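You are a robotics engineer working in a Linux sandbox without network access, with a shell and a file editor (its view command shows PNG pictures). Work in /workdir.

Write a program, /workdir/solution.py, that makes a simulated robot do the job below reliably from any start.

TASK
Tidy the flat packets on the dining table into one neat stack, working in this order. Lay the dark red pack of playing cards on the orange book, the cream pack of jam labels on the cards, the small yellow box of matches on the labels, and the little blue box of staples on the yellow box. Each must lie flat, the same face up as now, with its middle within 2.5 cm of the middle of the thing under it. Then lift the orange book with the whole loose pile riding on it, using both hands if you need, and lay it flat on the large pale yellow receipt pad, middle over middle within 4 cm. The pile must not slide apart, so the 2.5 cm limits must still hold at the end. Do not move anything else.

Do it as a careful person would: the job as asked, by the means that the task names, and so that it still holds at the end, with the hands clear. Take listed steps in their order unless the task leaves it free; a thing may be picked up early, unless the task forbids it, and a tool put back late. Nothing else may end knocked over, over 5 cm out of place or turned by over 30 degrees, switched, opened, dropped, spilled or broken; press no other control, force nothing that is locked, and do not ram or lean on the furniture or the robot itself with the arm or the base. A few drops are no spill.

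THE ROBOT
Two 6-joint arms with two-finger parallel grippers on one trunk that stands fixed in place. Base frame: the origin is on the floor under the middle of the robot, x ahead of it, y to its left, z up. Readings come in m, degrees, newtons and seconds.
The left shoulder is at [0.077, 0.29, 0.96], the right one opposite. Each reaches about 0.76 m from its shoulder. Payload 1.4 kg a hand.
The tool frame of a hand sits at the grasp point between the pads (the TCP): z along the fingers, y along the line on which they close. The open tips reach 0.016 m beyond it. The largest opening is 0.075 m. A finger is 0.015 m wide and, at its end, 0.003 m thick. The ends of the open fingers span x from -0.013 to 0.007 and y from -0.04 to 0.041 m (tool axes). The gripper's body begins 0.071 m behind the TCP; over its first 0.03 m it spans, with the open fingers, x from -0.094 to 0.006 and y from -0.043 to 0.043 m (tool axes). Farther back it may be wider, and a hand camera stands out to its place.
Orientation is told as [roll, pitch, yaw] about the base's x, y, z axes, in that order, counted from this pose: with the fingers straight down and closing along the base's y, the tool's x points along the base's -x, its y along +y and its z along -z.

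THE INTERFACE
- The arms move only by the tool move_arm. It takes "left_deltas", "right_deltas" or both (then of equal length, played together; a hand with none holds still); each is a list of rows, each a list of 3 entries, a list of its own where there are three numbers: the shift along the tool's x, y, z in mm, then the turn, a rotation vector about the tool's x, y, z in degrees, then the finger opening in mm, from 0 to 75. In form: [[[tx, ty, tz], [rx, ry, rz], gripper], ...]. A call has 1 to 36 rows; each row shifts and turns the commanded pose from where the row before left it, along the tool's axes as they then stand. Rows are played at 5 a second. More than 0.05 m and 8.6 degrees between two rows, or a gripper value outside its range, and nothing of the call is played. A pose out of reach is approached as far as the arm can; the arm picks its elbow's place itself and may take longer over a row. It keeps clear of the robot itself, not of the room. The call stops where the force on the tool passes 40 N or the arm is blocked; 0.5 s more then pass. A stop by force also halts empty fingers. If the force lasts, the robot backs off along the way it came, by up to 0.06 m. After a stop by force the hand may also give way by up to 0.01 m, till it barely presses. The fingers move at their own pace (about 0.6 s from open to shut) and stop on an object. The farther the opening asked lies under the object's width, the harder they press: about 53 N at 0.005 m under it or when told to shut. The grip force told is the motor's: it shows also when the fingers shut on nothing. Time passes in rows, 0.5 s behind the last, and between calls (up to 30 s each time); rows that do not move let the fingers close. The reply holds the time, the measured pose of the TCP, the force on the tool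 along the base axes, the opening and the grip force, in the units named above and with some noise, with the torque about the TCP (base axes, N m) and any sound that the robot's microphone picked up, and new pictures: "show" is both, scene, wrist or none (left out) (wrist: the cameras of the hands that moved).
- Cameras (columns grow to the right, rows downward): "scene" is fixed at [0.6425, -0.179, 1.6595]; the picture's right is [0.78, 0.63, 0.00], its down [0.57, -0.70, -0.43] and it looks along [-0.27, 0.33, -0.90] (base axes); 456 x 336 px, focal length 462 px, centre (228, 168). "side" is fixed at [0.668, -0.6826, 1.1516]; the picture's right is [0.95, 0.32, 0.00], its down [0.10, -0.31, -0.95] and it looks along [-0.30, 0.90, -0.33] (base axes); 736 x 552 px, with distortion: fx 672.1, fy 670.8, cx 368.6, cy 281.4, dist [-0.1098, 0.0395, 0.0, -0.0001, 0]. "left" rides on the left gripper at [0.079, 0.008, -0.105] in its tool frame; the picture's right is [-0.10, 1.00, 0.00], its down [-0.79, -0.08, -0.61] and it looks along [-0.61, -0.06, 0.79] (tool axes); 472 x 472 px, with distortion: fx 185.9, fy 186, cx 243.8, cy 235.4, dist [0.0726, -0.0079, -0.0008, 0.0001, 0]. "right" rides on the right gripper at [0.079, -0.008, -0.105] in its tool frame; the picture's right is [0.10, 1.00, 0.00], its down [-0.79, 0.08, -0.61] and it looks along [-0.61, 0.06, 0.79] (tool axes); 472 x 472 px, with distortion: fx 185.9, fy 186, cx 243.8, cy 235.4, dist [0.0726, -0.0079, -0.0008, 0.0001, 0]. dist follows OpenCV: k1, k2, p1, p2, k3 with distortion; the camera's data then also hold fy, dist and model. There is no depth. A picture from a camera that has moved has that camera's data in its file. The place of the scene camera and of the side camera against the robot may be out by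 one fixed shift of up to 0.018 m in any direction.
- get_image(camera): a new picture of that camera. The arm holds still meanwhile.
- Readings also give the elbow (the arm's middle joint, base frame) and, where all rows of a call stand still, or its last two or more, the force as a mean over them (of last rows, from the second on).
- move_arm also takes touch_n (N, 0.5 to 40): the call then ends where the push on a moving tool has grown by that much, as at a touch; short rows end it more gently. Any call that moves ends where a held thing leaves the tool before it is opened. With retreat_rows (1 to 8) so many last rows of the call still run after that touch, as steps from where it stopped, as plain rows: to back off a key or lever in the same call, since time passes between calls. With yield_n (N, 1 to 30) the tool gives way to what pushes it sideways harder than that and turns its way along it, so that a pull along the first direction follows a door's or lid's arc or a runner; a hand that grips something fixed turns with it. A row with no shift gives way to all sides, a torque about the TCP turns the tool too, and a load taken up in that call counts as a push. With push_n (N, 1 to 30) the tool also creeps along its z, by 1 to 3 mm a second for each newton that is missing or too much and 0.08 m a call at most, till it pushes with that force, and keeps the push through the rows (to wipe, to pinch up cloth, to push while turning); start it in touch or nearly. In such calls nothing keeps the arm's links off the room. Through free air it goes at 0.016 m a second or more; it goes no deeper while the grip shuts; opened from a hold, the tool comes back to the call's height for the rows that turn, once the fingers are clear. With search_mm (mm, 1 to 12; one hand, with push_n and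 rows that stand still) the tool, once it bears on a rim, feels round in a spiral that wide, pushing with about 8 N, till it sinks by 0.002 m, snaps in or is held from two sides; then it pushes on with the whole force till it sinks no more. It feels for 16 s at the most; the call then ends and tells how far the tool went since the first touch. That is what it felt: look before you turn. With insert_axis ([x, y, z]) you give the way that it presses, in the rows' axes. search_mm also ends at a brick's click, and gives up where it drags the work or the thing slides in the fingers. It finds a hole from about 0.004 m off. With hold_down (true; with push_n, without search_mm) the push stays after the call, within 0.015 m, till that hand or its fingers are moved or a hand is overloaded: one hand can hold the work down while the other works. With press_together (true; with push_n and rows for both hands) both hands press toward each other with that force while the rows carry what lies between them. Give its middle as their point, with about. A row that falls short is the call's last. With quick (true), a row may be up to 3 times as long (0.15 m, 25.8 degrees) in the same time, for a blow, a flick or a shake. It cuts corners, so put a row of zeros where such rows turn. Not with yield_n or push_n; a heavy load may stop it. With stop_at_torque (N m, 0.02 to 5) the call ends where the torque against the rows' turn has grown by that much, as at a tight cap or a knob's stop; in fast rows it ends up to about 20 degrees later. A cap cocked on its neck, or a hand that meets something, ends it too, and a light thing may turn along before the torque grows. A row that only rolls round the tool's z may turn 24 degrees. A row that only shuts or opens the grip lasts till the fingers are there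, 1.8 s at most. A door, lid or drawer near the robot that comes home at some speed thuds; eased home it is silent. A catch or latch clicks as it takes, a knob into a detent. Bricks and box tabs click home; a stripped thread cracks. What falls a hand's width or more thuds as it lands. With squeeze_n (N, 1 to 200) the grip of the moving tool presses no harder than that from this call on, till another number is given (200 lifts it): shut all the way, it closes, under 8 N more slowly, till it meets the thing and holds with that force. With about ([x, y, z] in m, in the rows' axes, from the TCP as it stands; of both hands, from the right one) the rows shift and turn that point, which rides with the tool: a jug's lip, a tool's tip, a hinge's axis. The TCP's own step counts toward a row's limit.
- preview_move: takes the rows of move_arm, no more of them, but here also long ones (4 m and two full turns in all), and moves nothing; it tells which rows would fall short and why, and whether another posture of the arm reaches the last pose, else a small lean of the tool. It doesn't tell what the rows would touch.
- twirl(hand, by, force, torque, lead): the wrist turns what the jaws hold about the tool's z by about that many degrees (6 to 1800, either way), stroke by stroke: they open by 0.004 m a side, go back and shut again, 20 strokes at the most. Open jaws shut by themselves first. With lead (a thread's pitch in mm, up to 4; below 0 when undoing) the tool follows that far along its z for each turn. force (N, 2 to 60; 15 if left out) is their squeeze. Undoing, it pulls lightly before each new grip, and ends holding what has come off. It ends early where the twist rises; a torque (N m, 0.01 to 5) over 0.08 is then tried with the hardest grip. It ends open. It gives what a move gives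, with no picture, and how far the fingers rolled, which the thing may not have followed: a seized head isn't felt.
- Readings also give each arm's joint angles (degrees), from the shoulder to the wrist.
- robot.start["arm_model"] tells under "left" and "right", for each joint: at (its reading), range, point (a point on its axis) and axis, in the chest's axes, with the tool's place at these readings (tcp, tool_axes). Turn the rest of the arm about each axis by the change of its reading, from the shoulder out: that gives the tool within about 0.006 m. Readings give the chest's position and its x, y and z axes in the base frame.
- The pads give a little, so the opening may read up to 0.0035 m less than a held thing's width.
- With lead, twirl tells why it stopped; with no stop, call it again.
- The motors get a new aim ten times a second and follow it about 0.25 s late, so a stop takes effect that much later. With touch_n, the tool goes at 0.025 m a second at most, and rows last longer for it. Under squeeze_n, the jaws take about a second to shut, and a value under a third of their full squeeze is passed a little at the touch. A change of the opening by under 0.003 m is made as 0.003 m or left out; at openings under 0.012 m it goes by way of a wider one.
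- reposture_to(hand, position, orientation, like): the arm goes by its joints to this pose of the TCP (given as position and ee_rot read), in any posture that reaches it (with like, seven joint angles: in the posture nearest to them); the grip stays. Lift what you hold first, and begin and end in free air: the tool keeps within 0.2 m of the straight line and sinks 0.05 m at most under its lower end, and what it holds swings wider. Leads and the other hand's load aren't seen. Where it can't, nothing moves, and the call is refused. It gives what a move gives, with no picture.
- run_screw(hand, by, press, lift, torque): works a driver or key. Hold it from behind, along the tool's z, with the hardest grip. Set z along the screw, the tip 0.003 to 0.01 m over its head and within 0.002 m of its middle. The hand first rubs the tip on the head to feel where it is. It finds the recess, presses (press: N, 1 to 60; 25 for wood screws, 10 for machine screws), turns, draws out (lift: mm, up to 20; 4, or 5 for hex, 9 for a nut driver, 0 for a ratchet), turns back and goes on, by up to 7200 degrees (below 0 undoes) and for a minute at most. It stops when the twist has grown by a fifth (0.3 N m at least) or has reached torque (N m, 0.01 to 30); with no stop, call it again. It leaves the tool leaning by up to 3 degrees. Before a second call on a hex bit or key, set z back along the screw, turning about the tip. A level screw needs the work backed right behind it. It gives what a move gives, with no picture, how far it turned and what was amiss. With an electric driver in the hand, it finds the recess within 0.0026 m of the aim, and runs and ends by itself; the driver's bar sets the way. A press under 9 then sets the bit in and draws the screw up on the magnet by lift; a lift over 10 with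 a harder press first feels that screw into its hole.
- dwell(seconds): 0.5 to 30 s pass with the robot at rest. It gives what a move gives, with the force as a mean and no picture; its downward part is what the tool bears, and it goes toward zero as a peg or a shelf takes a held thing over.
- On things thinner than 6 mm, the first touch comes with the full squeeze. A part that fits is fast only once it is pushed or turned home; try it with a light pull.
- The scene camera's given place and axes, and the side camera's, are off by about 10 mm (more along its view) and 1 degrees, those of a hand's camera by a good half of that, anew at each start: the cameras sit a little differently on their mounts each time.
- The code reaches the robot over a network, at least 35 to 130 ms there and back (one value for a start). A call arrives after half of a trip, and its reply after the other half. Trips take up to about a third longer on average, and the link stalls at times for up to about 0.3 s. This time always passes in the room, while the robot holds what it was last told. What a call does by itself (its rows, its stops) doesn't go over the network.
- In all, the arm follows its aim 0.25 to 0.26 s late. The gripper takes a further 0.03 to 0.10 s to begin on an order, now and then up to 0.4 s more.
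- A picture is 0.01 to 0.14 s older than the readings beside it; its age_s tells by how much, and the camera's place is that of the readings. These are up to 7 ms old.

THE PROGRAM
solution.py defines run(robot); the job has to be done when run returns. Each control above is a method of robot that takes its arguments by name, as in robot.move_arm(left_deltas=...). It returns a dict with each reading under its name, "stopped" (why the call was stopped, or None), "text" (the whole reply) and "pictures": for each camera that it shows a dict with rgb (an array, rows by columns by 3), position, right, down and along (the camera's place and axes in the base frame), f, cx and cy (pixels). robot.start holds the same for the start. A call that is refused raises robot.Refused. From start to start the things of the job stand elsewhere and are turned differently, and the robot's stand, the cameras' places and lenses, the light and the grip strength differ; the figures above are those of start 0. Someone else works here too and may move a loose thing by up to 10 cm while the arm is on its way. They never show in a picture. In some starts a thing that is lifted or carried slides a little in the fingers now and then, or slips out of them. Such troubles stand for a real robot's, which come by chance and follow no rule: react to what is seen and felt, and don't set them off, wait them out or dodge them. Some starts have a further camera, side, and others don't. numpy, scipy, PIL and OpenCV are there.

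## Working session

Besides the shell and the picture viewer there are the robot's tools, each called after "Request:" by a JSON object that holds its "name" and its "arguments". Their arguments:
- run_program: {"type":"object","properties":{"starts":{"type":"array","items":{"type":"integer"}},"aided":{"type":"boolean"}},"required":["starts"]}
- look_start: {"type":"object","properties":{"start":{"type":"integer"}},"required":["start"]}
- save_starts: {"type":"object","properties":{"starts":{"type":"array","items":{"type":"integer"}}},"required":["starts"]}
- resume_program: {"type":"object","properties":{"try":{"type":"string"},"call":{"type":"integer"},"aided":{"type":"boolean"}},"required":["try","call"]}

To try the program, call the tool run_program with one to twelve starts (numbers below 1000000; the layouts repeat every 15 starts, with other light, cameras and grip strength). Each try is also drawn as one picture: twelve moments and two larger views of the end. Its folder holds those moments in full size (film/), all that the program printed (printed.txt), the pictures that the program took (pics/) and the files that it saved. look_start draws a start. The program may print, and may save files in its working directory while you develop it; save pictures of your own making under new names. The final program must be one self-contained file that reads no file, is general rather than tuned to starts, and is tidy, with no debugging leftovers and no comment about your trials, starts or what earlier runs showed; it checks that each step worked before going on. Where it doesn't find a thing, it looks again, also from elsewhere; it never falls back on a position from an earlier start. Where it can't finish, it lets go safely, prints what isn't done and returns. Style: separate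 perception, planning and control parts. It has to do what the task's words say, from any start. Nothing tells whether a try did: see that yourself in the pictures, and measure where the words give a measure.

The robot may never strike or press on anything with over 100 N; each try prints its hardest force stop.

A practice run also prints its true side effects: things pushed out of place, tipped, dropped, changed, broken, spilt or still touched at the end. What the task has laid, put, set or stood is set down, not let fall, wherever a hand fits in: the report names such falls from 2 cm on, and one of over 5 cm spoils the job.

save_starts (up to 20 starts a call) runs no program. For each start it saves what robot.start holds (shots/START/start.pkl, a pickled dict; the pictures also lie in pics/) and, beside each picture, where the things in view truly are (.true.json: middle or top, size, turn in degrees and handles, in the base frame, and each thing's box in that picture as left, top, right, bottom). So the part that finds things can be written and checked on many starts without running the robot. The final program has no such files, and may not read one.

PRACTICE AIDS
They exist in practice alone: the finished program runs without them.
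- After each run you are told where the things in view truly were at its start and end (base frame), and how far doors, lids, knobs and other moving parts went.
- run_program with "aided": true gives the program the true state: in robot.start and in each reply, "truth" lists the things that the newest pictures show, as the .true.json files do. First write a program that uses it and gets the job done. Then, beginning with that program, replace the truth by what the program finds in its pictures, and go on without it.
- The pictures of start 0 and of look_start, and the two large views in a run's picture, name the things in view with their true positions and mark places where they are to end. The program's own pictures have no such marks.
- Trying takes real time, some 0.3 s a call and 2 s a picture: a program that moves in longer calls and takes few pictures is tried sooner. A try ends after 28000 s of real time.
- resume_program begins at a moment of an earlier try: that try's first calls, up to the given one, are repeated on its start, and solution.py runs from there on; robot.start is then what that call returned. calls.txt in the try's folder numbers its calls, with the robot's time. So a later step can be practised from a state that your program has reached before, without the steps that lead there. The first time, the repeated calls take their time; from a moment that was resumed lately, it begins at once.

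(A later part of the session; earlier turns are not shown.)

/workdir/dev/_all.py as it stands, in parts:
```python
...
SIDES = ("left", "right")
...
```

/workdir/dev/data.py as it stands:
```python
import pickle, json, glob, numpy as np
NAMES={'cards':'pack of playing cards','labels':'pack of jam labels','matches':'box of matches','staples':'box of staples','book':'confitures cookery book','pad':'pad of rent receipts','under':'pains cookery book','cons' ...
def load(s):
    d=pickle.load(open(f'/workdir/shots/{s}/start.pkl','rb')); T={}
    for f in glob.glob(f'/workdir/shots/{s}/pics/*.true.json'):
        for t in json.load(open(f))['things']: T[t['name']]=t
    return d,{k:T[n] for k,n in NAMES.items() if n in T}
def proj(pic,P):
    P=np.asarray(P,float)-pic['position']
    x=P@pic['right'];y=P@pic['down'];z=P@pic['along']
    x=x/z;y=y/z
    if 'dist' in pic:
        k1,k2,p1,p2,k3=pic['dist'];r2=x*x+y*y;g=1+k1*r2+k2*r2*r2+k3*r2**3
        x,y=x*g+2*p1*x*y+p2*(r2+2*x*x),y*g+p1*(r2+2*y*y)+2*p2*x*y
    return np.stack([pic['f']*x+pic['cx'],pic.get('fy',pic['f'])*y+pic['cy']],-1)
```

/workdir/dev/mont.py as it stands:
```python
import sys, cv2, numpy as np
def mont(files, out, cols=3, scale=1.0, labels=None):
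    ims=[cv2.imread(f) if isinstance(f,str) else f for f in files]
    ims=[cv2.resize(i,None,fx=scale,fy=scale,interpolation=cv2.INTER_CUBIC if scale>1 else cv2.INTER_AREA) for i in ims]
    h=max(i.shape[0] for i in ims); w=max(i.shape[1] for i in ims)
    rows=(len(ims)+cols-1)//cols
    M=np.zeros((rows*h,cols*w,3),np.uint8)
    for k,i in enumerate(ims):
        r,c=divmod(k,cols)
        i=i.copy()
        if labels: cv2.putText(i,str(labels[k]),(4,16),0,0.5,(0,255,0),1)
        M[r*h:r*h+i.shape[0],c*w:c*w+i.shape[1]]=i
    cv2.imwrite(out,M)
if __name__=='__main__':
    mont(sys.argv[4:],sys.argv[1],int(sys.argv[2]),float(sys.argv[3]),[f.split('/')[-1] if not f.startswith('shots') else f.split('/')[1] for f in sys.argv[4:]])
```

```bash
cd /workdir; ls; ls runs; ls runs/010_start0; cat runs/010_start0/log.txt | cut -c1-260
```

```text
dev
pics
runs
shots
solution.py
start0
002_start0
003_start0
006_start0
006_start1
007_start0
007_start11
007_start13
007_start2
007_start27
007_start32
007_start44
007_start5
007_start51
007_start54
007_start55
007_start8
008_start0
008_start3
009_start0
010_start0
calls.txt
film
film.png
log.txt
pics
printed.txt
rec.pkl
solution.py
[18] scene book [ 0.57  -0.039  0.808] -0 [0 1]; pad [0.643 0.182 0.829] 90 [3 2]; cream [0.639 0.181 0.803] 0 [-1  1]; binder [0.639 0.205 0.766] -0 ; lower [ 0.573 -0.009  0.77 ] -0 [3 1]; laptop [ 0.623 -0.455  0.765] -3 ; cards [0.428 0.176 0.758] 90 [2 2]
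[18] pick pack of playing cards right lean 35.0 width 0.06
[22]   sight r cards q 2.07 seen 1.00 [0.421 0.18  0.757] yaw 90 tilt 0.0 err [-4.9  6.1 -1.5] truetilt 0
[22]   gauge [ 7.395 -4.097  1.457]
[27]   sight r cards q 1.77 seen 1.00 [0.428 0.178 0.758] yaw 90 tilt 0.0 err [2.1 4.1 0.3] truetilt 0
[27]   gauge [ 0.339 -2.121 -0.308]
[43]   held r cards q 1.31 seen 0.67 [0.425 0.168 0.839] yaw 89 tilt 1.0 err [ 4.2 -6.6  2.7] truetilt 0
[43]   in hand [ 0.247 -8.419  2.107] 1.8942 0.0597
[43] lay pack of playing cards on orange book [ 0.57  -0.039  0.834] -0.0517
[46]   held r cards q 1.89 seen 0.69 [ 0.571 -0.036  0.875] yaw 2 tilt 2.9 err [ 8.4 -3.8 -0.5] truetilt 3
[46]   in hand [ 7.764  0.486 -1.061] 1.3546 0.0597
[46]   sight r book q 2.41 seen 0.59 [ 0.575 -0.044  0.808] yaw -0 tilt 0.0 err [ 5.  -4.  -0.1] truetilt 90
[46]   gauge [-4.67   5.096  0.132]
[48]   held r cards q 1.98 seen 0.67 [ 0.571 -0.038  0.849] yaw 0 tilt 0.6 err [ 4.6  1.6 -0.1] truetilt 1
[48]   in hand [ 0.408  0.484 -0.035] 0.3419 0.0597
[61]   sight r cards q 2.26 seen 1.00 [ 0.57  -0.039  0.833] yaw 0 tilt 0.0 err [ 3.8  1.6 -1.3] truetilt 0
[61] pick pack of jam labels right lean 30.0 width 0.06
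[65]   sight r labels q 2.29 seen 1.00 [ 0.389 -0.151  0.751] yaw 53 tilt 0.0 err [ 3.1  1.1 -2.7] truetilt 0
[65]   gauge [-2.188 -1.481  2.749]
[65]   glance r staples q 1.75 seen 0.88 [ 0.409 -0.005  0.756] yaw -62 tilt 0.0 err [ 2.5  4.9 -1.3] truetilt 0
[68]   sight r labels q 2.28 seen 1.00 [ 0.386 -0.151  0.754] yaw 53 tilt 0.0 err [-0.5  1.5 -0.3] truetilt 0
[68]   gauge [ 1.411 -1.882  0.336]
[84]   held r labels q 1.82 seen 0.75 [ 0.386 -0.154  0.836] yaw 53 tilt 0.8 err [ 2.2  1.5 -0.6] truetilt 1
[84]   in hand [ 0.2    0.616 -0.524] 0.4533 0.0591
[84] lay pack of jam labels on pack of playing cards [ 0.57  -0.039  0.846] 0.1156
[87]   held r labels q 1.97 seen 0.75 [ 0.569 -0.038  0.904] yaw 1 tilt 0.6 err [ 5.6 -0.8 -0.7] truetilt 1
[87]   in hand [ 0.051 -0.103  0.096] 0.2024 0.0591
[87]   sight r cards q 2.22 seen 0.79 [ 0.571 -0.041  0.834] yaw 0 tilt 0.0 err [ 4.8 -0.4 -0.2] truetilt 0
[87]   gauge [-0.999  1.968  0.201]
[92]   held r labels q 2.15 seen 0.75 [ 0.571 -0.039  0.865] yaw 0 tilt 0.6 err [ 5.5 -1.5  0.3] truetilt 0
[92]   in hand [-0.218 -0.017  0.018] 0.2307 0.0591
[103]   sight r labels q 2.40 seen 1.00 [ 0.569 -0.039  0.846] yaw 0 tilt 0.0 err [ 3.2  1.1 -0.3] truetilt 0
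[103] pick box of matches right lean 30.0 width 0.05
[107]   sight r matches q 2.15 seen 1.00 [0.386 0.077 0.76 ] yaw 86 tilt 0.0 err [-1.2  3.3 -0.4] truetilt 0
[107]   gauge [ 2.461 -1.38   0.438]
[110]   sight r matches q 2.12 seen 1.00 [0.387 0.076 0.76 ] yaw 85 tilt 0.0 err [ 0.4  2.3 -0.1] truetilt 0
[110]   gauge [ 0.8   -0.428  0.055]
[110]   glance r staples q 2.12 seen 0.68 [ 0.407 -0.009  0.756] yaw -61 tilt 0.0 err [ 1.4  1.  -1. ] truetilt 0
[123]   held r matches q 1.89 seen 0.64 [0.387 0.073 0.845] yaw 86 tilt 1.3 err [1.3 2.3 1.3] truetilt 1
[123]   in hand [-0.275  0.115  0.603] 0.6897 0.0491
[123] lay box of matches on pack of jam labels [ 0.569 -0.039  0.86 ] 0.1728
[125]   held r matches q 1.85 seen 0.67 [ 0.567 -0.035  0.916] yaw 0 tilt 1.1 err [ 9.3 -1.5 -1. ] truetilt 1
[125]   in hand [ 2.312  0.608 -1.019] 1.1285 0.0491
[125]   sight r labels q 2.40 seen 0.78 [ 0.571 -0.042  0.847] yaw 0 tilt 0.0 err [ 5.3 -2.3  0.6] truetilt 0
[125]   gauge [-2.1    3.398 -0.649]
[129]   held r matches q 1.84 seen 0.64 [ 0.566 -0.041  0.875] yaw 1 tilt 1.5 err [3.9 0.2 1. ] truetilt 1
[129]   in hand [-3.171 -0.822  1.647] 1.3013 0.0491
[143]   sight r matches q 2.10 seen 1.00 [ 0.571 -0.037  0.858] yaw 0 tilt 0.0 err [ 4.5  4.7 -2.3] truetilt 0
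[144] pick box of staples left lean 40.0 width 0.035
[148]   sight l staples q 1.90 seen 1.00 [ 0.409 -0.015  0.756] yaw -61 tilt 0.0 err [ 3.2 -5.4 -0.5] truetilt 0
[148]   gauge [-1.84   6.372  1.037]
[152]   sight l staples q 1.56 seen 1.00 [ 0.412 -0.015  0.756] yaw -61 tilt 0.0 err [ 5.7 -5.3 -1.4] truetilt 0
[152]   gauge [-4.343  6.283  1.879]
[167]   held l staples q 1.61 seen 0.53 [ 0.404 -0.002  0.845] yaw -59 tilt 2.1 err [-2.2  6.9  4. ] truetilt 2
[167]   in hand [-3.797  6.53   3.967] 2.1254 0.0346
[167] lay box of staples on box of matches [ 0.571 -0.037  0.878] -14.9477
[170]   held l staples q 1.79 seen 0.56 [ 0.571 -0.043  0.932] yaw -16 tilt 2.2 err [7.1 6.7 4.9] truetilt 2
[170]   in hand [ 1.982 -0.137 -0.077] 1.4396 0.0346
[170]   sight l matches q 2.02 seen 1.00 [ 0.568 -0.035  0.865] yaw 1 tilt 0.0 err [2.1 6.6 4.7] truetilt 0
[170]   gauge [ 2.402 -1.964 -4.73 ]
[174]   held l staples q 1.80 seen 0.61 [ 0.567 -0.035  0.893] yaw -12 tilt 2.1 err [5.8 6.5 0.5] truetilt 1
[174]   in hand [-2.507  1.891  0.67 ] 3.2664 0.0346
[183]   sight l staples q 2.16 seen 1.00 [ 0.571 -0.041  0.877] yaw -19 tilt 0.0 err [5.4 1.8 0.5] truetilt 0
[187]   sight l book q 2.00 seen 0.86 [ 0.573 -0.033  0.807] yaw 0 tilt 0.0 err [ 3.5  7.3 -0.9] truetilt 90
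[187]   gauge [-3.131 -6.205  0.901]
[187]   sight l pad q 2.13 seen 1.00 [0.642 0.181 0.83 ] yaw 90 tilt 0.0 err [2.2 0.9 0.6] truetilt 0
[187]   glance l cream q 2.12 seen 0.63 [0.637 0.18  0.806] yaw 0 tilt 0.0 err [-2.6  0.1  3.4] truetilt 90
[187]   glance l matches q 1.66 seen 0.71 [ 0.571 -0.043  0.859] yaw 0 tilt 0.0 err [ 5.2 -0.8 -1.5] truetilt 0
[187]   glance l staples q 1.91 seen 1.00 [ 0.57  -0.044  0.876] yaw -18 tilt 0.0 err [ 4.1 -0.6 -1.1] truetilt 0
[187] scene book [ 0.57  -0.039  0.808] 0 [0 1]; pad [0.642 0.181 0.829] 90 [2 1]; cream [0.637 0.18  0.803] 0 [-3  0]; binder [0.639 0.205 0.766] -0 ; lower [ 0.573 -0.009  0.77 ] -0 [3 1]; laptop [ 0.623 -0.455  0.765] -3 ; cards [ 0.57  -0.039  0.834] 0 [3 
[187] book plan rooms -2.8164 8.9041 headings [75.0, -59.00000000000001] yaw 0.0 offset [-0.024 -0.002  0.024]
[193]   sight l book q 1.32 seen 0.43 [ 0.569 -0.039  0.807] yaw -0 tilt 0.0 err [-1.5  0.8 -0.9] truetilt 90
[193]   gauge [1.832 0.343 0.911]
[199]   sight r book q 1.71 seen 0.59 [ 0.569 -0.044  0.808] yaw -1 tilt 0.0 err [-1.4 -3.8  0.3] truetilt 90
[199]   gauge [ 1.789  4.943 -0.274]
[201]   sight r book q 1.54 seen 0.76 [ 0.572 -0.033  0.809] yaw 0 tilt 0.0 err [1.8 7.  1.4] truetilt 90
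[201]   gauge [-1.487 -5.926 -1.351]
[218]    carry [ 0.573 -0.039  0.817] [-0.989 -0.622 -0.62 ] aim [ 0.567 -0.038  0.816] [0.84  0.618 0.376] [(0.0359, [3.0, 69.0, 99.0, -76.0, 18.0, 89.0])]
[219]    carry [ 0.573 -0.039  0.82 ] [-0.682  0.123 -0.519] aim [ 0.564 -0.038  0.822] [1.398 0.976 0.991] [(0.0359, [3.0, 69.0, 99.0, -76.0, 18.0, 90.0])]
[220]   watch l book q 1.26 seen 0.70 [ 0.571 -0.036  0.816] yaw 1 tilt 1.8 err [1.  1.2 1.8] truetilt 89
[220]   watch [-1.819  3.021 -3.9  ] [-1.659  0.779  1.073] believed [-0.682  0.123 -0.519]
[221]    carry [ 0.576 -0.036  0.839] [-0.899  0.146  1.035] aim [ 0.569 -0.04   0.842] [1.813 0.776 0.748] [(0.0359, [3.0, 66.0, 100.0, -76.0, 18.0, 93.0])]
[222]    carry [ 0.58  -0.037  0.857] [-0.555 -0.471  0.816] aim [ 0.575 -0.043  0.859] [2.302 0.685 0.232] [(0.0359, [3.0, 64.0, 100.0, -76.0, 18.0, 94.0])]
[223]   watch l book q 1.48 seen 0.86 [ 0.586 -0.038  0.854] yaw 3 tilt 2.0 err [ 8.  -0.8 -1.6] truetilt 90
[223]   watch [ 5.788 -0.356 -3.065] [ 1.961 -0.289  3.454] believed [-0.555 -0.471  0.816]
[224]    carry [ 0.587 -0.038  0.898] [ 1.105 -0.979  2.278] aim [ 0.58  -0.044  0.898] [ 1.048  0.83  -1.963] [(0.0359, [3.0, 54.0, 105.0, -69.0, 20.0, 91.0])]
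[225]    carry [ 0.59  -0.04   0.894] [ 0.495 -0.576  1.288] aim [ 0.583 -0.045  0.892] [ 0.361  1.413 -3.342] [(0.0359, [3.0, 54.0, 105.0, -67.0, 21.0, 89.0])]
[226]   watch l book q 1.50 seen 0.87 [ 0.587 -0.039  0.896] yaw 0 tilt 0.6 err [5.3 1.  0.4] truetilt 91
[226]   watch [-2.611  0.974  1.918] [ 0.283 -0.49   0.124] believed [ 0.495 -0.576  1.288]
[228]   watch l book q 1.61 seen 0.97 [ 0.587 -0.042  0.899] yaw -0 tilt 2.1 err [ 5.  -1.5  3.3] truetilt 91
[228]   watch [-0.321 -2.569  2.895] [-2.024 -0.384 -0.386] believed [ 0.283 -0.49   0.124]
[235]   watch l book q 1.60 seen 0.78 [ 0.584 -0.04   0.9  ] yaw -2 tilt 1.9 err [1.9 0.4 4.2] truetilt 90
[235]   watch [-3.486  1.783  1.739] [-1.841 -0.577 -1.826] believed [-2.106 -0.1   -0.525]
[236]   watch r book q 1.45 seen 0.78 [ 0.584 -0.04   0.899] yaw 0 tilt 1.6 err [ 1.6 -0.2  2.7] truetilt 90
[236]   watch [-0.713 -1.609 -1.231] [-1.437 -0.64   0.252] believed [-1.949 -0.37  -1.72 ]
[237]    carry [ 0.59  -0.006  0.901] [-1.595 -0.897  0.015] aim [ 0.59  -0.008  0.89 ] [ 0.505  1.481 -3.362] [(0.0359, [8.0, 54.0, 103.0, -65.0, 26.0, 89.0]), (0.0359, [11.0, 57.0, 105.0, -74.0, 42.0, 95.0])]
[238]    carry [0.596 0.033 0.898] [-0.837 -1.106  0.09 ] aim [0.597 0.031 0.884] [ 1.095  1.869 -3.306] [(0.0359, [12.0, 57.0, 98.0, -65.0, 30.0, 91.0]), (0.0359, [6.0, 58.0, 105.0, -73.0, 37.0, 94.0])]
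[239]    carry [0.604 0.071 0.894] [-0.173 -0.869  0.166] aim [0.606 0.068 0.878] [ 1.537  2.489 -3.333] [(0.0359, [16.0, 61.0, 92.0, -64.0, 34.0, 93.0]), (0.0359, [1.0, 58.0, 103.0, -72.0, 32.0, 93.0])]
[240]   watch l book q 1.58 seen 0.82 [0.606 0.073 0.894] yaw -1 tilt 1.4 err [2.6 2.4 2.6] truetilt 90
[240]   watch [ 1.375  2.957 -0.46 ] [-1.11  -0.829 -0.982] believed [-0.379 -0.914  0.101]
[241]   watch r book q 1.53 seen 0.77 [0.605 0.071 0.894] yaw 1 tilt 0.7 err [ 1.7 -0.2  2.8] truetilt 90
[241]   watch [-1.784 -3.313  0.805] [-0.581 -0.297  0.71 ] believed [-1.302 -0.773 -0.967]
[242]    carry [0.609 0.107 0.891] [-0.394  0.043  0.653] aim [0.61  0.104 0.878] [ 1.547  2.494 -3.344] [(0.0359, [20.0, 64.0, 86.0, -61.0, 38.0, 93.0]), (0.0359, [-4.0, 59.0, 102.0, -70.0, 27.0, 93.0])]
[243]    carry [0.614 0.142 0.895] [-0.158 -0.147  0.349] aim [0.614 0.14  0.88 ] [ 1.604  2.456 -3.453] [(0.0359, [24.0, 66.0, 80.0, -57.0, 42.0, 93.0]), (0.0359, [-8.0, 60.0, 99.0, -68.0, 23.0, 92.0])]
[244]    carry [0.619 0.179 0.894] [ 0.016 -0.134  0.146] aim [0.619 0.177 0.878] [ 1.634  2.484 -3.519] [(0.0359, [27.0, 70.0, 72.0, -53.0, 46.0, 93.0]), (0.0359, [-12.0, 61.0, 95.0, -65.0, 18.0, 92.0])]
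[245]   watch l book q 1.47 seen 0.81 [0.621 0.182 0.892] yaw -2 tilt 0.7 err [3.9 2.4 0. ] truetilt 90
[245]   watch [ 2.134  3.209 -1.906] [-0.452 -0.563 -1.823] believed [-0.025 -0.192  0.094]
[246]   watch r book q 1.41 seen 0.77 [0.62  0.182 0.896] yaw -1 tilt 0.6 err [3.  2.2 4.2] truetilt 90
[246]   watch [-1.821 -0.6    4.111] [ 0.006 -0.629 -0.813] believed [-0.502 -0.651 -1.915]
[247]    carry [0.617 0.181 0.863] [-0.412  0.496 -0.605] aim [0.617 0.173 0.847] [ 1.613  2.801 -3.12 ] [(0.0359, [27.0, 74.0, 71.0, -55.0, 46.0, 94.0]), (0.0359, [-12.0, 66.0, 94.0, -69.0, 19.0, 93.0])]
[248]    carry [0.618 0.18  0.864] [-0.335  0.347 -0.406] aim [0.618 0.171 0.849] [ 1.802  2.581 -2.833] [(0.0359, [27.0, 74.0, 70.0, -55.0, 45.0, 94.0]), (0.0359, [-12.0, 66.0, 94.0, -69.0, 19.0, 93.0])]
[249]   watch l book q 1.48 seen 0.82 [0.62  0.181 0.86 ] yaw -2 tilt 0.8 err [6.  1.1 0.6] truetilt 89
[249]   watch [ 1.261  0.713 -4.045] [-0.763  0.04  -2.249] believed [-0.42   0.171 -0.418]
[250]   watch r book q 1.41 seen 0.78 [0.619 0.182 0.863] yaw -1 tilt 0.3 err [4.9 1.7 4.3] truetilt 89
[250]   watch [-1.178  0.675  3.962] [-0.24   0.171 -1.074] believed [-0.814 -0.006 -2.182]
[279]   sight l book q 2.13 seen 0.86 [0.608 0.184 0.853] yaw -2 tilt 0.0 err [-0.2 -0.3 -0.4] truetilt 90
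[279]   glance l staples q 1.80 seen 0.88 [0.608 0.172 0.921] yaw -21 tilt 0.0 err [ 4.3  0.5 -1.7] truetilt 0
[279] scene book [0.608 0.184 0.853] -2 [0 0]; pad [0.642 0.181 0.829] 90 [3 1]; cream [0.637 0.18  0.803] 0 [-3  0]; binder [0.639 0.205 0.766] -0 ; lower [ 0.573 -0.009  0.77 ] -0 [3 1]; laptop [ 0.623 -0.455  0.765] -3 ; cards [0.617 0.182 0.879] -1 [12  2]
[279] pick box of staples left lean 35.0 width 0.035
[283]   sight l staples q 2.15 seen 1.00 [0.608 0.174 0.924] yaw -21 tilt 0.0 err [4.  2.9 0.7] truetilt 0
[283]   gauge [ 0.278 -2.401 -1.198]
[289]   sight l staples q 2.13 seen 1.00 [0.606 0.17  0.923] yaw -20 tilt 0.0 err [ 2.4 -0.7 -0.5] truetilt 0
[289]   gauge [ 1.912  1.187 -0.031]
[303]   held l staples q 2.00 seen 0.60 [0.607 0.171 1.003] yaw -20 tilt 2.5 err [ 5.  -1.1  1. ] truetilt 3
[303]   in hand [ 0.121 -0.449 -2.597] 0.9027 0.034
[303] lay box of staples on box of matches [0.618 0.178 0.923] -1.1006
[305]   held l staples q 1.96 seen 0.60 [0.617 0.181 0.979] yaw -2 tilt 1.8 err [6.  0.1 0.4] truetilt 2
[305]   in hand [ 0.057  0.01  -0.277] 0.7255 0.034
[305]   sight l matches q 2.29 seen 1.00 [0.611 0.173 0.906] yaw -2 tilt 0.0 err [ 6.8 -0.5  0.6] truetilt 0
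[305]   gauge [ 7.5    4.81  -0.575]
[310]   held l staples q 1.98 seen 0.60 [0.614 0.178 0.934] yaw 1 tilt 1.7 err [ 7.6  4.7 -0.2] truetilt 1
[310]   in hand [-0.469  0.37   0.373] 1.2911 0.034
[324]   sight l staples q 2.19 seen 1.00 [0.624 0.179 0.923] yaw -2 tilt 0.0 err [14.3  6.6 -0.1] truetilt 0
```

```bash
cd /workdir/dev; ls; cat lib.py show.py cr.py; ls -la ../runs/010_start0/; ls ../shots | head -80
```

```text
_all.py
bk1.py
build.sh
ca1.py
ca2.py
cr.py
crops.py
data.py
e1.py
e2.py
ev1.py
ev2.py
ex_carry.py
explib.py
fingfit.py
jo.pkl
jo.py
jo2.pkl
jo2.py
joints.py
k1.py
k2.py
k3.py
kin.py
lib.py
lines.py
m.png
m2.png
m_left.png
m_scene.png
mont.py
o1.txt
o2.txt
old
pl1.py
reach.py
reach2.py
res_left.pkl
res_scene.pkl
show.py
src
stiff.py
t1.py
t2.py
t3.py
tw.py
wrap.py
x3.py
x4.py
import sys,glob; sys.path.insert(0,'/workdir/dev')
_src=''.join(open(f).read() for f in sorted(glob.glob('/workdir/dev/src/*.py')))
open('/workdir/dev/_all.py','w').write(_src)
from _all import *
from data import load, NAMES
from mont import mont
KINDS=dict(cards=CARDS,labels=LABELS,matches=MATCHES,staples=STAPLES,book=BOOK,pad=PAD,red=BINDER)
def true_pose(k,t):
    off={'cards':90,'pad':90,'book':90,'red':90}.get(k,0)
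    c=np.array(t['centre'],float)
    if k=='red': c[2]=0.7665
    yaw=t['yaw']+off if k!='book' else 0
    return lying(c,rad(yaw))
def read_pose(o,h):
    return Pose(np.array(o[h+'_position']),Rotation.from_euler('xyz',o[h+'_ee_rot'],degrees=True).as_matrix()@FINGERS_DOWN)
def draw(view,items,scale=2,usable=None):
    im=cv2.resize(view.rgb[...,::-1],None,fx=scale,fy=scale,interpolation=cv2.INTER_CUBIC)
    if usable is not None:
        m=cv2.resize(usable,None,fx=scale,fy=scale,interpolation=cv2.INTER_NEAREST); im[m==0]=im[m==0]//2+40
    for thing,pose,col in items:
        m=box_model(thing,110); c=view.camera
        P,_,w,_=m.edges(((pose.p-c.p)@c.R)[None],(c.R.T@pose.R)[None])
        for u,ww in zip(view.pixels(P[0]),w[0]):
            if ww>0 and abs(u).max()<5000: cv2.circle(im,tuple(np.rint((u+.5)*scale-.5).astype(int).tolist()),1,col,-1)
    return im
np.set_printoptions(precision=3,suppress=True,linewidth=200)
import pickle,time
KINDS.update(under=LOWER_BOOK,cons=CREAM_BOOK,laptop=LAPTOP)
def layout(s):
    d,T=load(s%15); by=T['book']['centre'][1]
    P={k:true_pose(k,T[k]) for k in('cards','labels','matches','staples','book','pad')}
    P['under']=lying([0.57,by+0.03,0.77],0); P['cons']=lying([0.64,by+0.22,0.803],rad(2)); P['red']=lying([0.63,by+0.238,0.7665],0); P['laptop']=lying([0.618,by-0.415,0.765],rad(-3))
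    return P
def views_of(path):
    rec=pickle.load(open(path,'rb'))
    class R: start=rec[0][2]
    H={s:Hand(R,s) for s in('left','right')}; out=[]
    for i,(n,k,o) in enumerate(rec[1:],1):
        for c,p in (o.get('pictures') or {}).items():
            if c=='scene':
                v=View(p); v.camera=Pose(v.camera.p,squared_up(v,v.usable,rad(1.5))[0])
            elif c in H: H[c].reply=o; v=H[c].view=View(p); H[c].orient(())
            else: continue
            v.name=c; v.call=i; v.reply=o; out.append(v)
    return out
import _all as _A
_A.say=lambda *a: print(*[round(float(x),3) if isinstance(x,float) else x for x in a])
_A.note=lambda *a: None
_A.believe=lambda *a: None
"""show.py rundir call [call ...] : pictures with the sightings drawn in"""
from lib import *
BY={t.name:t for t in THINGS}
rec=pickle.load(open(f'../runs/{sys.argv[1]}/rec.pkl','rb'))
notes=[n for _,k,_ in rec for n in k.get('notes',[])]
ims=[]
for c in map(int,sys.argv[2:]):
    o=rec[c][2]
    for side,p in (o.get('pictures') or {}).items():
        v=View(p); im=cv2.resize(v.rgb[...,::-1],None,fx=1.5,fy=1.5,interpolation=cv2.INTER_CUBIC)
        for n in notes:
            if n[1]==c and n[2]==side:
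                cam=Pose(n[6],n[7]); th=BY[n[3]]; m=box_model(th,110)
                P,_,w,_=m.edges(((n[4]-cam.p)@cam.R)[None],(cam.R.T@n[5])[None])
                for u,ww in zip(v.pixels(P[0]),w[0]):
                    if ww>0 and abs(u).max()<5000: cv2.circle(im,tuple(np.rint((u+.5)*1.5-.5).astype(int).tolist()),1,(0,255,0) if n[0]!='glance' else (255,255,0),-1)
        im=np.ascontiguousarray(im[::-1,::-1]); cv2.putText(im,f'{c} {side}',(5,20),0,0.7,(0,0,255),2); ims.append(im)
while len(ims)%2 and len(ims)>1: ims.append(ims[0]*0)
n=3 if len(ims)%3==0 else min(2,len(ims))
cv2.imwrite('m.png',np.vstack([np.hstack(ims[i:i+n]) for i in range(0,len(ims),n)]))
from lib import *
rec=pickle.load(open(f'../runs/{sys.argv[1]}/rec.pkl','rb'))
a,b=map(int,sys.argv[2:4]); name=sys.argv[4] if len(sys.argv)>4 else 'confitures cookery book'
for i in range(a,min(b+1,len(rec)-1)):
    n,k,o=rec[i]
    side=''.join(s[0] for s in SIDES if k.get(s+'_deltas')); rows=k.get('right_deltas') or k.get('left_deltas')
    bk={t['name']:t for t in o.get('truth') or []}.get(name)
    print(i,side,len(rows),*[f"| {s[0]} {np.array(o[s+'_position'])} {o[s+'_ee_rot']} Fz {o[s+'_ft_force'][2]} op {o[s+'_opening']}" for s in SIDES if s[0] in side or len(sys.argv)<=4], ('T',bk['centre'],bk.get('tilt')) if bk else '','pic' if o.get('pictures') else '')
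total 40680
drwxr-xr-x  4 agent agent     4096 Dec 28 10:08 .
drwxr-xr-x 22 agent agent     4096 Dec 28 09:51 ..
-rw-r--r--  1 agent agent     6670 Jan  1  1970 calls.txt
drwxr-xr-x  2 agent agent     4096 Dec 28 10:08 film
-rw-r--r--  1 agent agent  1549491 Jan  1  1970 film.png
-rw-r--r--  1 agent agent    13486 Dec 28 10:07 log.txt
drwxr-xr-x  2 agent agent     4096 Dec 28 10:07 pics
-rw-r--r--  1 agent agent        0 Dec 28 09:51 printed.txt
-rw-r--r--  1 agent agent 39974062 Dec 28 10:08 rec.pkl
-rw-r--r--  1 agent agent    82347 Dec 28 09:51 solution.py
0
1
10
11
12
13
14
15
16
17
18
19
2
20
21
22
23
24
25
26
27
28
29
3
30
31
32
33
34
35
36
37
38
39
4
40
41
42
43
44
45
46
47
48
49
5
50
51
52
53
54
55
56
57
58
59
6
7
8
9
```

```bash
cd /workdir; awk 'NR%12==1' runs/010_start0/calls.txt; tail -3 runs/010_start0/calls.txt; cd dev; OMP_NUM_THREADS=1 python3 cr.py 010_start0 249 279
```

```text
1 5.9 s move_arm
13 30.7 s move_arm
25 79.8 s move_arm
37 89.3 s move_arm
49 107.9 s move_arm
61 119.2 s move_arm
73 135.8 s move_arm
85 148.6 s move_arm
97 165.0 s move_arm
109 182.1 s move_arm
121 194.0 s move_arm
133 210.6 s move_arm
145 227.3 s move_arm
157 243.8 s move_arm
169 263.1 s move_arm
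181 275.7 s move_arm
193 298.8 s move_arm
205 319.0 s move_arm
217 330.7 s move_arm
229 344.7 s move_arm
241 361.2 s move_arm
253 379.4 s move_arm
265 390.8 s move_arm
277 419.1 s move_arm
289 435.0 s move_arm
301 448.1 s move_arm
313 459.9 s move_arm
325 476.1 s move_arm
323 468.9 s move_arm
324 469.7 s move_arm
325 476.1 s move_arm
249 l 1 | l [0.572 0.235 0.856] [-89.5, 4.0, 31.2] Fz -5.1 op 0.0359 | r [0.551 0.117 0.872] [90.4, 3.2, -18.1] Fz -1.1 op 0.0359 ('T', [0.614, 0.18, 0.859], 89) pic
250 r 1 | l [0.572 0.235 0.856] [-89.5, 4.0, 31.2] Fz -5.0 op 0.0359 | r [0.551 0.117 0.872] [90.4, 3.2, -18.1] Fz -1.0 op 0.0359 ('T', [0.614, 0.18, 0.859], 89) pic
251 lr 5 | l [0.572 0.234 0.852] [-89.5, 3.5, 31.2] Fz -0.3 op 0.0359 | r [0.552 0.115 0.867] [90.8, 2.8, -18.1] Fz 0.9 op 0.0359 ('T', [0.614, 0.18, 0.855], 89) 
252 lr 12 | l [0.572 0.234 0.851] [-89.5, 3.6, 31.2] Fz 0.3 op 0.0359 | r [0.55  0.117 0.866] [90.8, 2.8, -18.0] Fz -2.1 op 0.0359 ('T', [0.614, 0.18, 0.855], 90) 
253 lr 1 | l [0.572 0.235 0.852] [-89.5, 3.6, 31.2] Fz 0.4 op 0.0359 | r [0.549 0.118 0.866] [90.8, 2.8, -18.0] Fz -0.7 op 0.0359 ('T', [0.614, 0.18, 0.855], 90) 
254 l 1 | l [0.572 0.235 0.855] [-89.6, 3.6, 31.0] Fz 1.5 op 0.0429 | r [0.549 0.118 0.866] [90.7, 3.3, -18.0] Fz -0.8 op 0.0359 ('T', [0.614, 0.179, 0.855], 89) 
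255 l 1 | l [0.572 0.235 0.855] [-89.6, 3.6, 31.0] Fz 1.1 op 0.0429 | r [0.549 0.118 0.866] [90.7, 3.3, -18.0] Fz -1.4 op 0.0359 ('T', [0.614, 0.179, 0.855], 89) 
256 l 2 | l [0.571 0.237 0.855] [-89.7, 3.3, 31.2] Fz -0.7 op 0.0427 | r [0.549 0.118 0.866] [90.7, 3.3, -18.0] Fz -1.9 op 0.0359 ('T', [0.614, 0.18, 0.855], 89) 
257 l 3 | l [0.556 0.256 0.85 ] [-89.7, 4.0, 31.3] Fz -2.0 op 0.0429 | r [0.549 0.118 0.865] [90.7, 2.5, -18.0] Fz -1.9 op 0.0359 ('T', [0.613, 0.18, 0.854], 90) 
258 l 1 | l [0.555 0.261 0.85 ] [-89.6, 4.1, 31.3] Fz -4.6 op 0.0429 | r [0.549 0.118 0.864] [90.7, 2.5, -18.0] Fz -0.7 op 0.0359 ('T', [0.613, 0.18, 0.854], 90) 
259 l 2 | l [0.551 0.266 0.854] [-89.5, 4.5, 31.3] Fz -5.2 op 0.0429 | r [0.549 0.118 0.864] [90.7, 2.5, -18.0] Fz -2.1 op 0.0359 ('T', [0.613, 0.18, 0.854], 90) 
260 l 2 | l [0.546 0.274 0.856] [-89.7, 4.6, 30.8] Fz -3.4 op 0.0432 | r [0.549 0.118 0.865] [90.8, 3.3, -18.0] Fz -1.4 op 0.0359 ('T', [0.613, 0.181, 0.855], 89) 
261 r 1 | l [0.546 0.276 0.856] [-89.7, 4.6, 31.1] Fz -3.7 op 0.0432 | r [0.549 0.118 0.867] [91.1, 2.9, -17.9] Fz -1.0 op 0.0429 ('T', [0.612, 0.182, 0.854], 90) 
262 r 1 | l [0.546 0.277 0.856] [-89.7, 4.6, 31.2] Fz -3.9 op 0.0432 | r [0.549 0.118 0.867] [91.1, 2.9, -17.9] Fz -0.1 op 0.0429 ('T', [0.612, 0.182, 0.854], 90) 
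263 r 2 | l [0.546 0.277 0.855] [-89.7, 4.7, 31.2] Fz -3.9 op 0.0432 | r [0.545 0.111 0.863] [91.1, 2.9, -18.2] Fz -2.2 op 0.0429 ('T', [0.612, 0.183, 0.854], 90) 
264 r 2 | l [0.546 0.277 0.856] [-89.7, 4.7, 31.2] Fz -2.5 op 0.0432 | r [0.542 0.099 0.861] [90.3, 3.7, -18.1] Fz -5.7 op 0.0429 ('T', [0.612, 0.183, 0.854], 90) 
265 r 2 | l [0.546 0.277 0.855] [-89.7, 4.7, 31.2] Fz -2.7 op 0.0432 | r [0.54  0.09  0.865] [90.1, 3.9, -18.1] Fz -4.3 op 0.0429 ('T', [0.612, 0.183, 0.854], 90) 
266 r 2 | l [0.546 0.277 0.855] [-89.7, 4.7, 31.2] Fz -3.7 op 0.0432 | r [0.536 0.079 0.866] [91.0, 2.7, -17.8] Fz -5.4 op 0.0429 ('T', [0.612, 0.183, 0.854], 90) 
267 r 2 | l [0.546 0.277 0.855] [-89.7, 4.7, 31.2] Fz -3.7 op 0.0432 | r [0.533 0.072 0.866] [91.0, 2.7, -17.8] Fz -4.0 op 0.0429 ('T', [0.612, 0.183, 0.854], 90) 
268 r 4 | l [0.545 0.278 0.855] [-89.7, 4.7, 31.2] Fz -4.3 op 0.0432 | r [0.53  0.067 0.899] [91.7, 1.9, -17.7] Fz -3.6 op 0.0429 ('T', [0.611, 0.183, 0.854], 90) 
269 r 4 | l [0.546 0.278 0.855] [-89.7, 4.7, 31.2] Fz -3.7 op 0.0432 | r [0.529 0.061 0.925] [91.4, 2.2, -17.8] Fz -5.1 op 0.0429 ('T', [0.611, 0.183, 0.854], 90) 
270 l 4 | l [0.544 0.287 0.89 ] [-90.1, 3.9, 31.5] Fz -2.6 op 0.0429 | r [0.529 0.061 0.925] [91.4, 2.2, -17.8] Fz -3.0 op 0.0429 ('T', [0.608, 0.184, 0.853], 90) 
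271 l 4 | l [0.542 0.284 0.917] [-90.2, 3.7, 30.9] Fz -5.3 op 0.0429 | r [0.53  0.061 0.925] [91.4, 2.2, -17.8] Fz -3.1 op 0.0429 ('T', [0.608, 0.184, 0.853], 90) 
272 r 36 | l [0.542 0.285 0.917] [-90.1, 3.8, 30.9] Fz -2.5 op 0.0429 | r [ 0.399 -0.449  0.952] [13.1, -23.6, -31.5] Fz 0.2 op 0.0429 ('T', [0.608, 0.184, 0.853], 90) 
273 r 7 | l [0.542 0.284 0.917] [-90.1, 3.8, 30.9] Fz -2.7 op 0.0429 | r [ 0.271 -0.472  0.979] [1.5, -11.6, -23.5] Fz 0.2 op 0.0429 ('T', [0.608, 0.184, 0.853], 90) 
274 l 1 | l [0.542 0.285 0.916] [-90.1, 4.1, 31.0] Fz -2.9 op 0.0748 | r [ 0.271 -0.472  0.979] [1.5, -11.6, -23.5] Fz 1.6 op 0.0429 ('T', [0.608, 0.184, 0.853], 90) 
275 l 1 | l [0.542 0.285 0.916] [-90.1, 4.1, 31.0] Fz -2.3 op 0.0748 | r [ 0.271 -0.472  0.979] [1.5, -11.6, -23.5] Fz 1.5 op 0.0429 ('T', [0.608, 0.184, 0.853], 90) 
276 l 5 | l [0.544 0.285 0.986] [-90.1, 4.2, 30.9] Fz -4.1 op 0.0748 | r [ 0.271 -0.472  0.979] [1.5, -11.6, -23.5] Fz 1.0 op 0.0429 ('T', [0.608, 0.184, 0.853], 90) 
277 l 36 | l [0.483 0.088 1.002] [-12.3, -31.9, 13.5] Fz -1.0 op 0.0748 | r [ 0.27  -0.472  0.979] [1.5, -11.5, -23.5] Fz 0.0 op 0.0429 ('T', [0.608, 0.184, 0.853], 90) 
278 l 3 | l [0.455 0.097 1.017] [0.3, -32.5, 2.3] Fz -4.3 op 0.0748 | r [ 0.27  -0.472  0.979] [1.5, -11.5, -23.5] Fz 0.2 op 0.0429 ('T', [0.608, 0.184, 0.853], 90) 
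279 l 1 | l [0.455 0.097 1.017] [0.3, -32.5, 2.3] Fz -2.8 op 0.0748 | r [ 0.27  -0.472  0.979] [1.5, -11.5, -23.6] Fz 1.4 op 0.0429 ('T', [0.608, 0.184, 0.853], 90) pic
```

View /workdir/runs/010_start0/film.png

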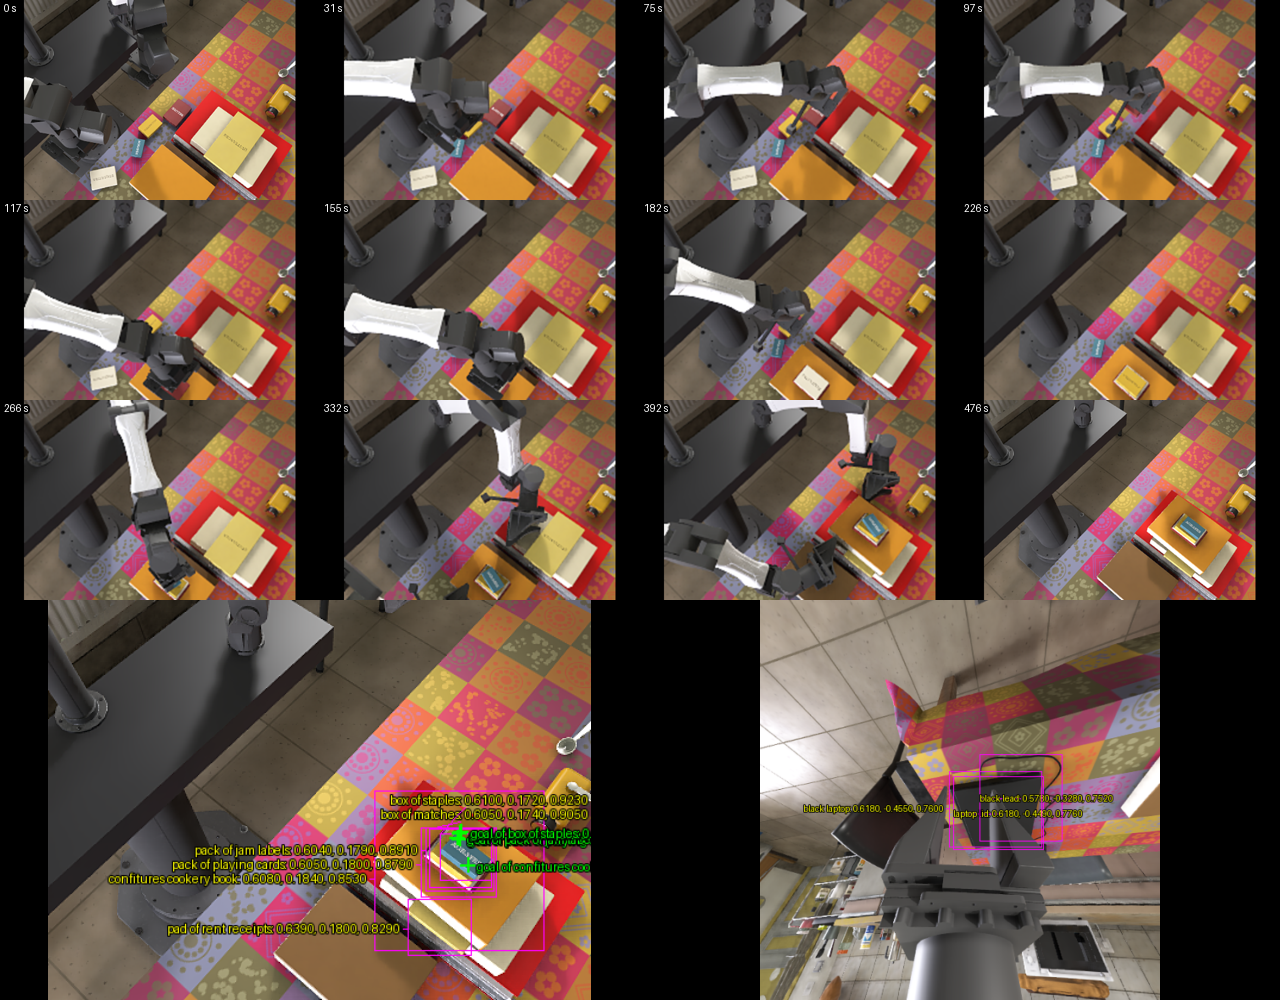

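```bash
cd /workdir/dev; cat > ends.py <<'E'
from lib import *
for r in sys.argv[1:]:
    rec=pickle.load(open(f'../runs/{r}/rec.pkl','rb'))
    last={}; print('==',r,len(rec))
    for i,(n,k,o) in enumerate(rec):
        held=[s for s in SIDES if o.get(s+'_grip_force',0)>5]
        for t in o.get('truth') or []:
            c=np.array(t['centre']); p=last.get(t['name'])
            if p is not None and np.linalg.norm(c-p[0])>0.006 and not held: print(i,t['name'],p[0],'->',c,'tilt',t.get('tilt'),'yaw',t.get('yaw'),'prev seen',p[1])
            last[t['name']]=(c,i)
    for n,(c,i) in last.items():
        if any(w in n for w in('pack','box','confit','pad')): print('   end',n,c,i)
E
OMP_NUM_THREADS=1 python3 ends.py 008_start0 008_start3 009_start0 010_start0; tail -25 ../runs/009_start0/log.txt | cut -c1-240; cat ev2.py | head -50
```

```text
== 008_start0 679
55 pack of playing cards [ 0.568 -0.043  0.844] -> [ 0.568 -0.043  0.834] tilt 0 yaw 89.0 prev seen 54
   end pack of playing cards [0.667 0.196 0.887] 677
   end confitures cookery book [0.664 0.15  0.861] 677
   end pack of jam labels [0.625 0.166 0.839] 677
   end box of matches [0.616 0.279 0.845] 677
   end box of staples [0.644 0.3   0.801] 677
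   end pad of rent receipts [0.642 0.189 0.829] 677
== 008_start3 464
24 pack of playing cards [0.377 0.278 0.758] -> [0.397 0.227 0.758] tilt 0 yaw 180.0 prev seen 23
67 pack of playing cards [0.398 0.228 0.758] -> [0.402 0.234 0.758] tilt 0 yaw -180.0 prev seen 66
   end pack of playing cards [0.398 0.228 0.758] 462
   end confitures cookery book [ 0.57  -0.09   0.808] 462
   end pack of jam labels [ 0.489 -0.244  0.754] 462
   end box of matches [0.406 0.09  0.76 ] 462
   end box of staples [ 0.413 -0.019  0.757] 462
   end pad of rent receipts [0.643 0.126 0.829] 462
from lib import *
import glob,re
from multiprocessing import Pool
ORDER=['book','pad','cons','red','under','laptop','cards','labels','matches','staples']
def one(path):
    s=int(re.search(r'start(\d+)',path).group(1)); V=[v for v in views_of(path) if v.name!='scene'][:int(sys.argv[2])]; P=layout(s); sc=Scene(); out=[]; t0=time.time()
    for k in ORDER:
        th=KINDS[k]; z=P[k].p[2]
        if k in('book','pad'): mid,ext=[0.58,0,z],(0.16,0.36)
        elif k in('cons','red'): mid,ext=[*sc.poses[PAD].p[:2],z],(0.1,0.1)
        elif k=='under': mid,ext=[*sc.poses[BOOK].p[:2],z],(0.08,0.08)
        elif k=='laptop': mid,ext=[0.58,0,z],(0.16,0.7)
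        else: mid,ext=[0.44,0.03,z],(0.17,0.48)
        C=sc.candidates(V,th,np.array(mid),ext,0.005)
        ok=[flat_distance(p.p,P[k].p)<0.025 and abs(wrap(p.yaw-P[k].yaw,math.pi))<rad(8) for m,p in C]
        if C: sc.poses[th]=lying([*C[0][1].p[:2],z],C[0][1].yaw)
        cols=[np.median(v.rgb.reshape(-1,3)[v.index(v.project(P[k].apply(box_model(th,36).top)))],0) for v in V if sc.finder(v,th,z).share_seen(P[k])>0.8]
        out.append(dict(s=s,k=k,first=bool(ok and ok[0]),good=max([m for (m,p),o in zip(C,ok) if o],default=0),bad=max([m for (m,p),o in zip(C,ok) if not o],default=0),err=(C[0][1].p-P[k].p) if C else np.zeros(3),dyaw=wrap(C[0][1].yaw-P[k].yaw,math.pi) if C else 0,cols=cols,t=time.time()-t0))
    return out
if __name__=='__main__':
    R=sum(Pool(2).map(one,sorted(glob.glob(sys.argv[1])),1),[])
    print('time',np.mean([r['t'] for r in R if r['k']=='staples']))
    for k in ORDER:
        rs=[r for r in R if r['k']==k]; E=np.array([r['err'] for r in rs if r['first']]).reshape(-1,3)*1000; cols=sum([r['cols'] for r in rs],[])
        print(k,sum(r['first'] for r in rs),'/',len(rs),'err',E.mean(0).round(1),E.std(0).round(1),'yaw',np.degrees(np.std([r['dyaw'] for r in rs if r['first']])).round(1),'col',np.median(cols,0) if cols else None,'miss',[r['s'] for r in rs if not r['first']])
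        print('    good',np.array([r['good'] for r in rs]).round(2)); print('    bad ',np.array([r['bad'] for r in rs]).round(2))Traceback (most recent call last):
  File "/workdir/dev/ends.py", line 3, in <module>
    rec=pickle.load(open(f'../runs/{r}/rec.pkl','rb'))
                    ~~~~^^^^^^^^^^^^^^^^^^^^^^^^^^^^^
FileNotFoundError: [Errno 2] No such file or directory: '../runs/009_start0/rec.pkl'
tail: cannot open '../runs/009_start0/log.txt' for reading: No such file or directory
```

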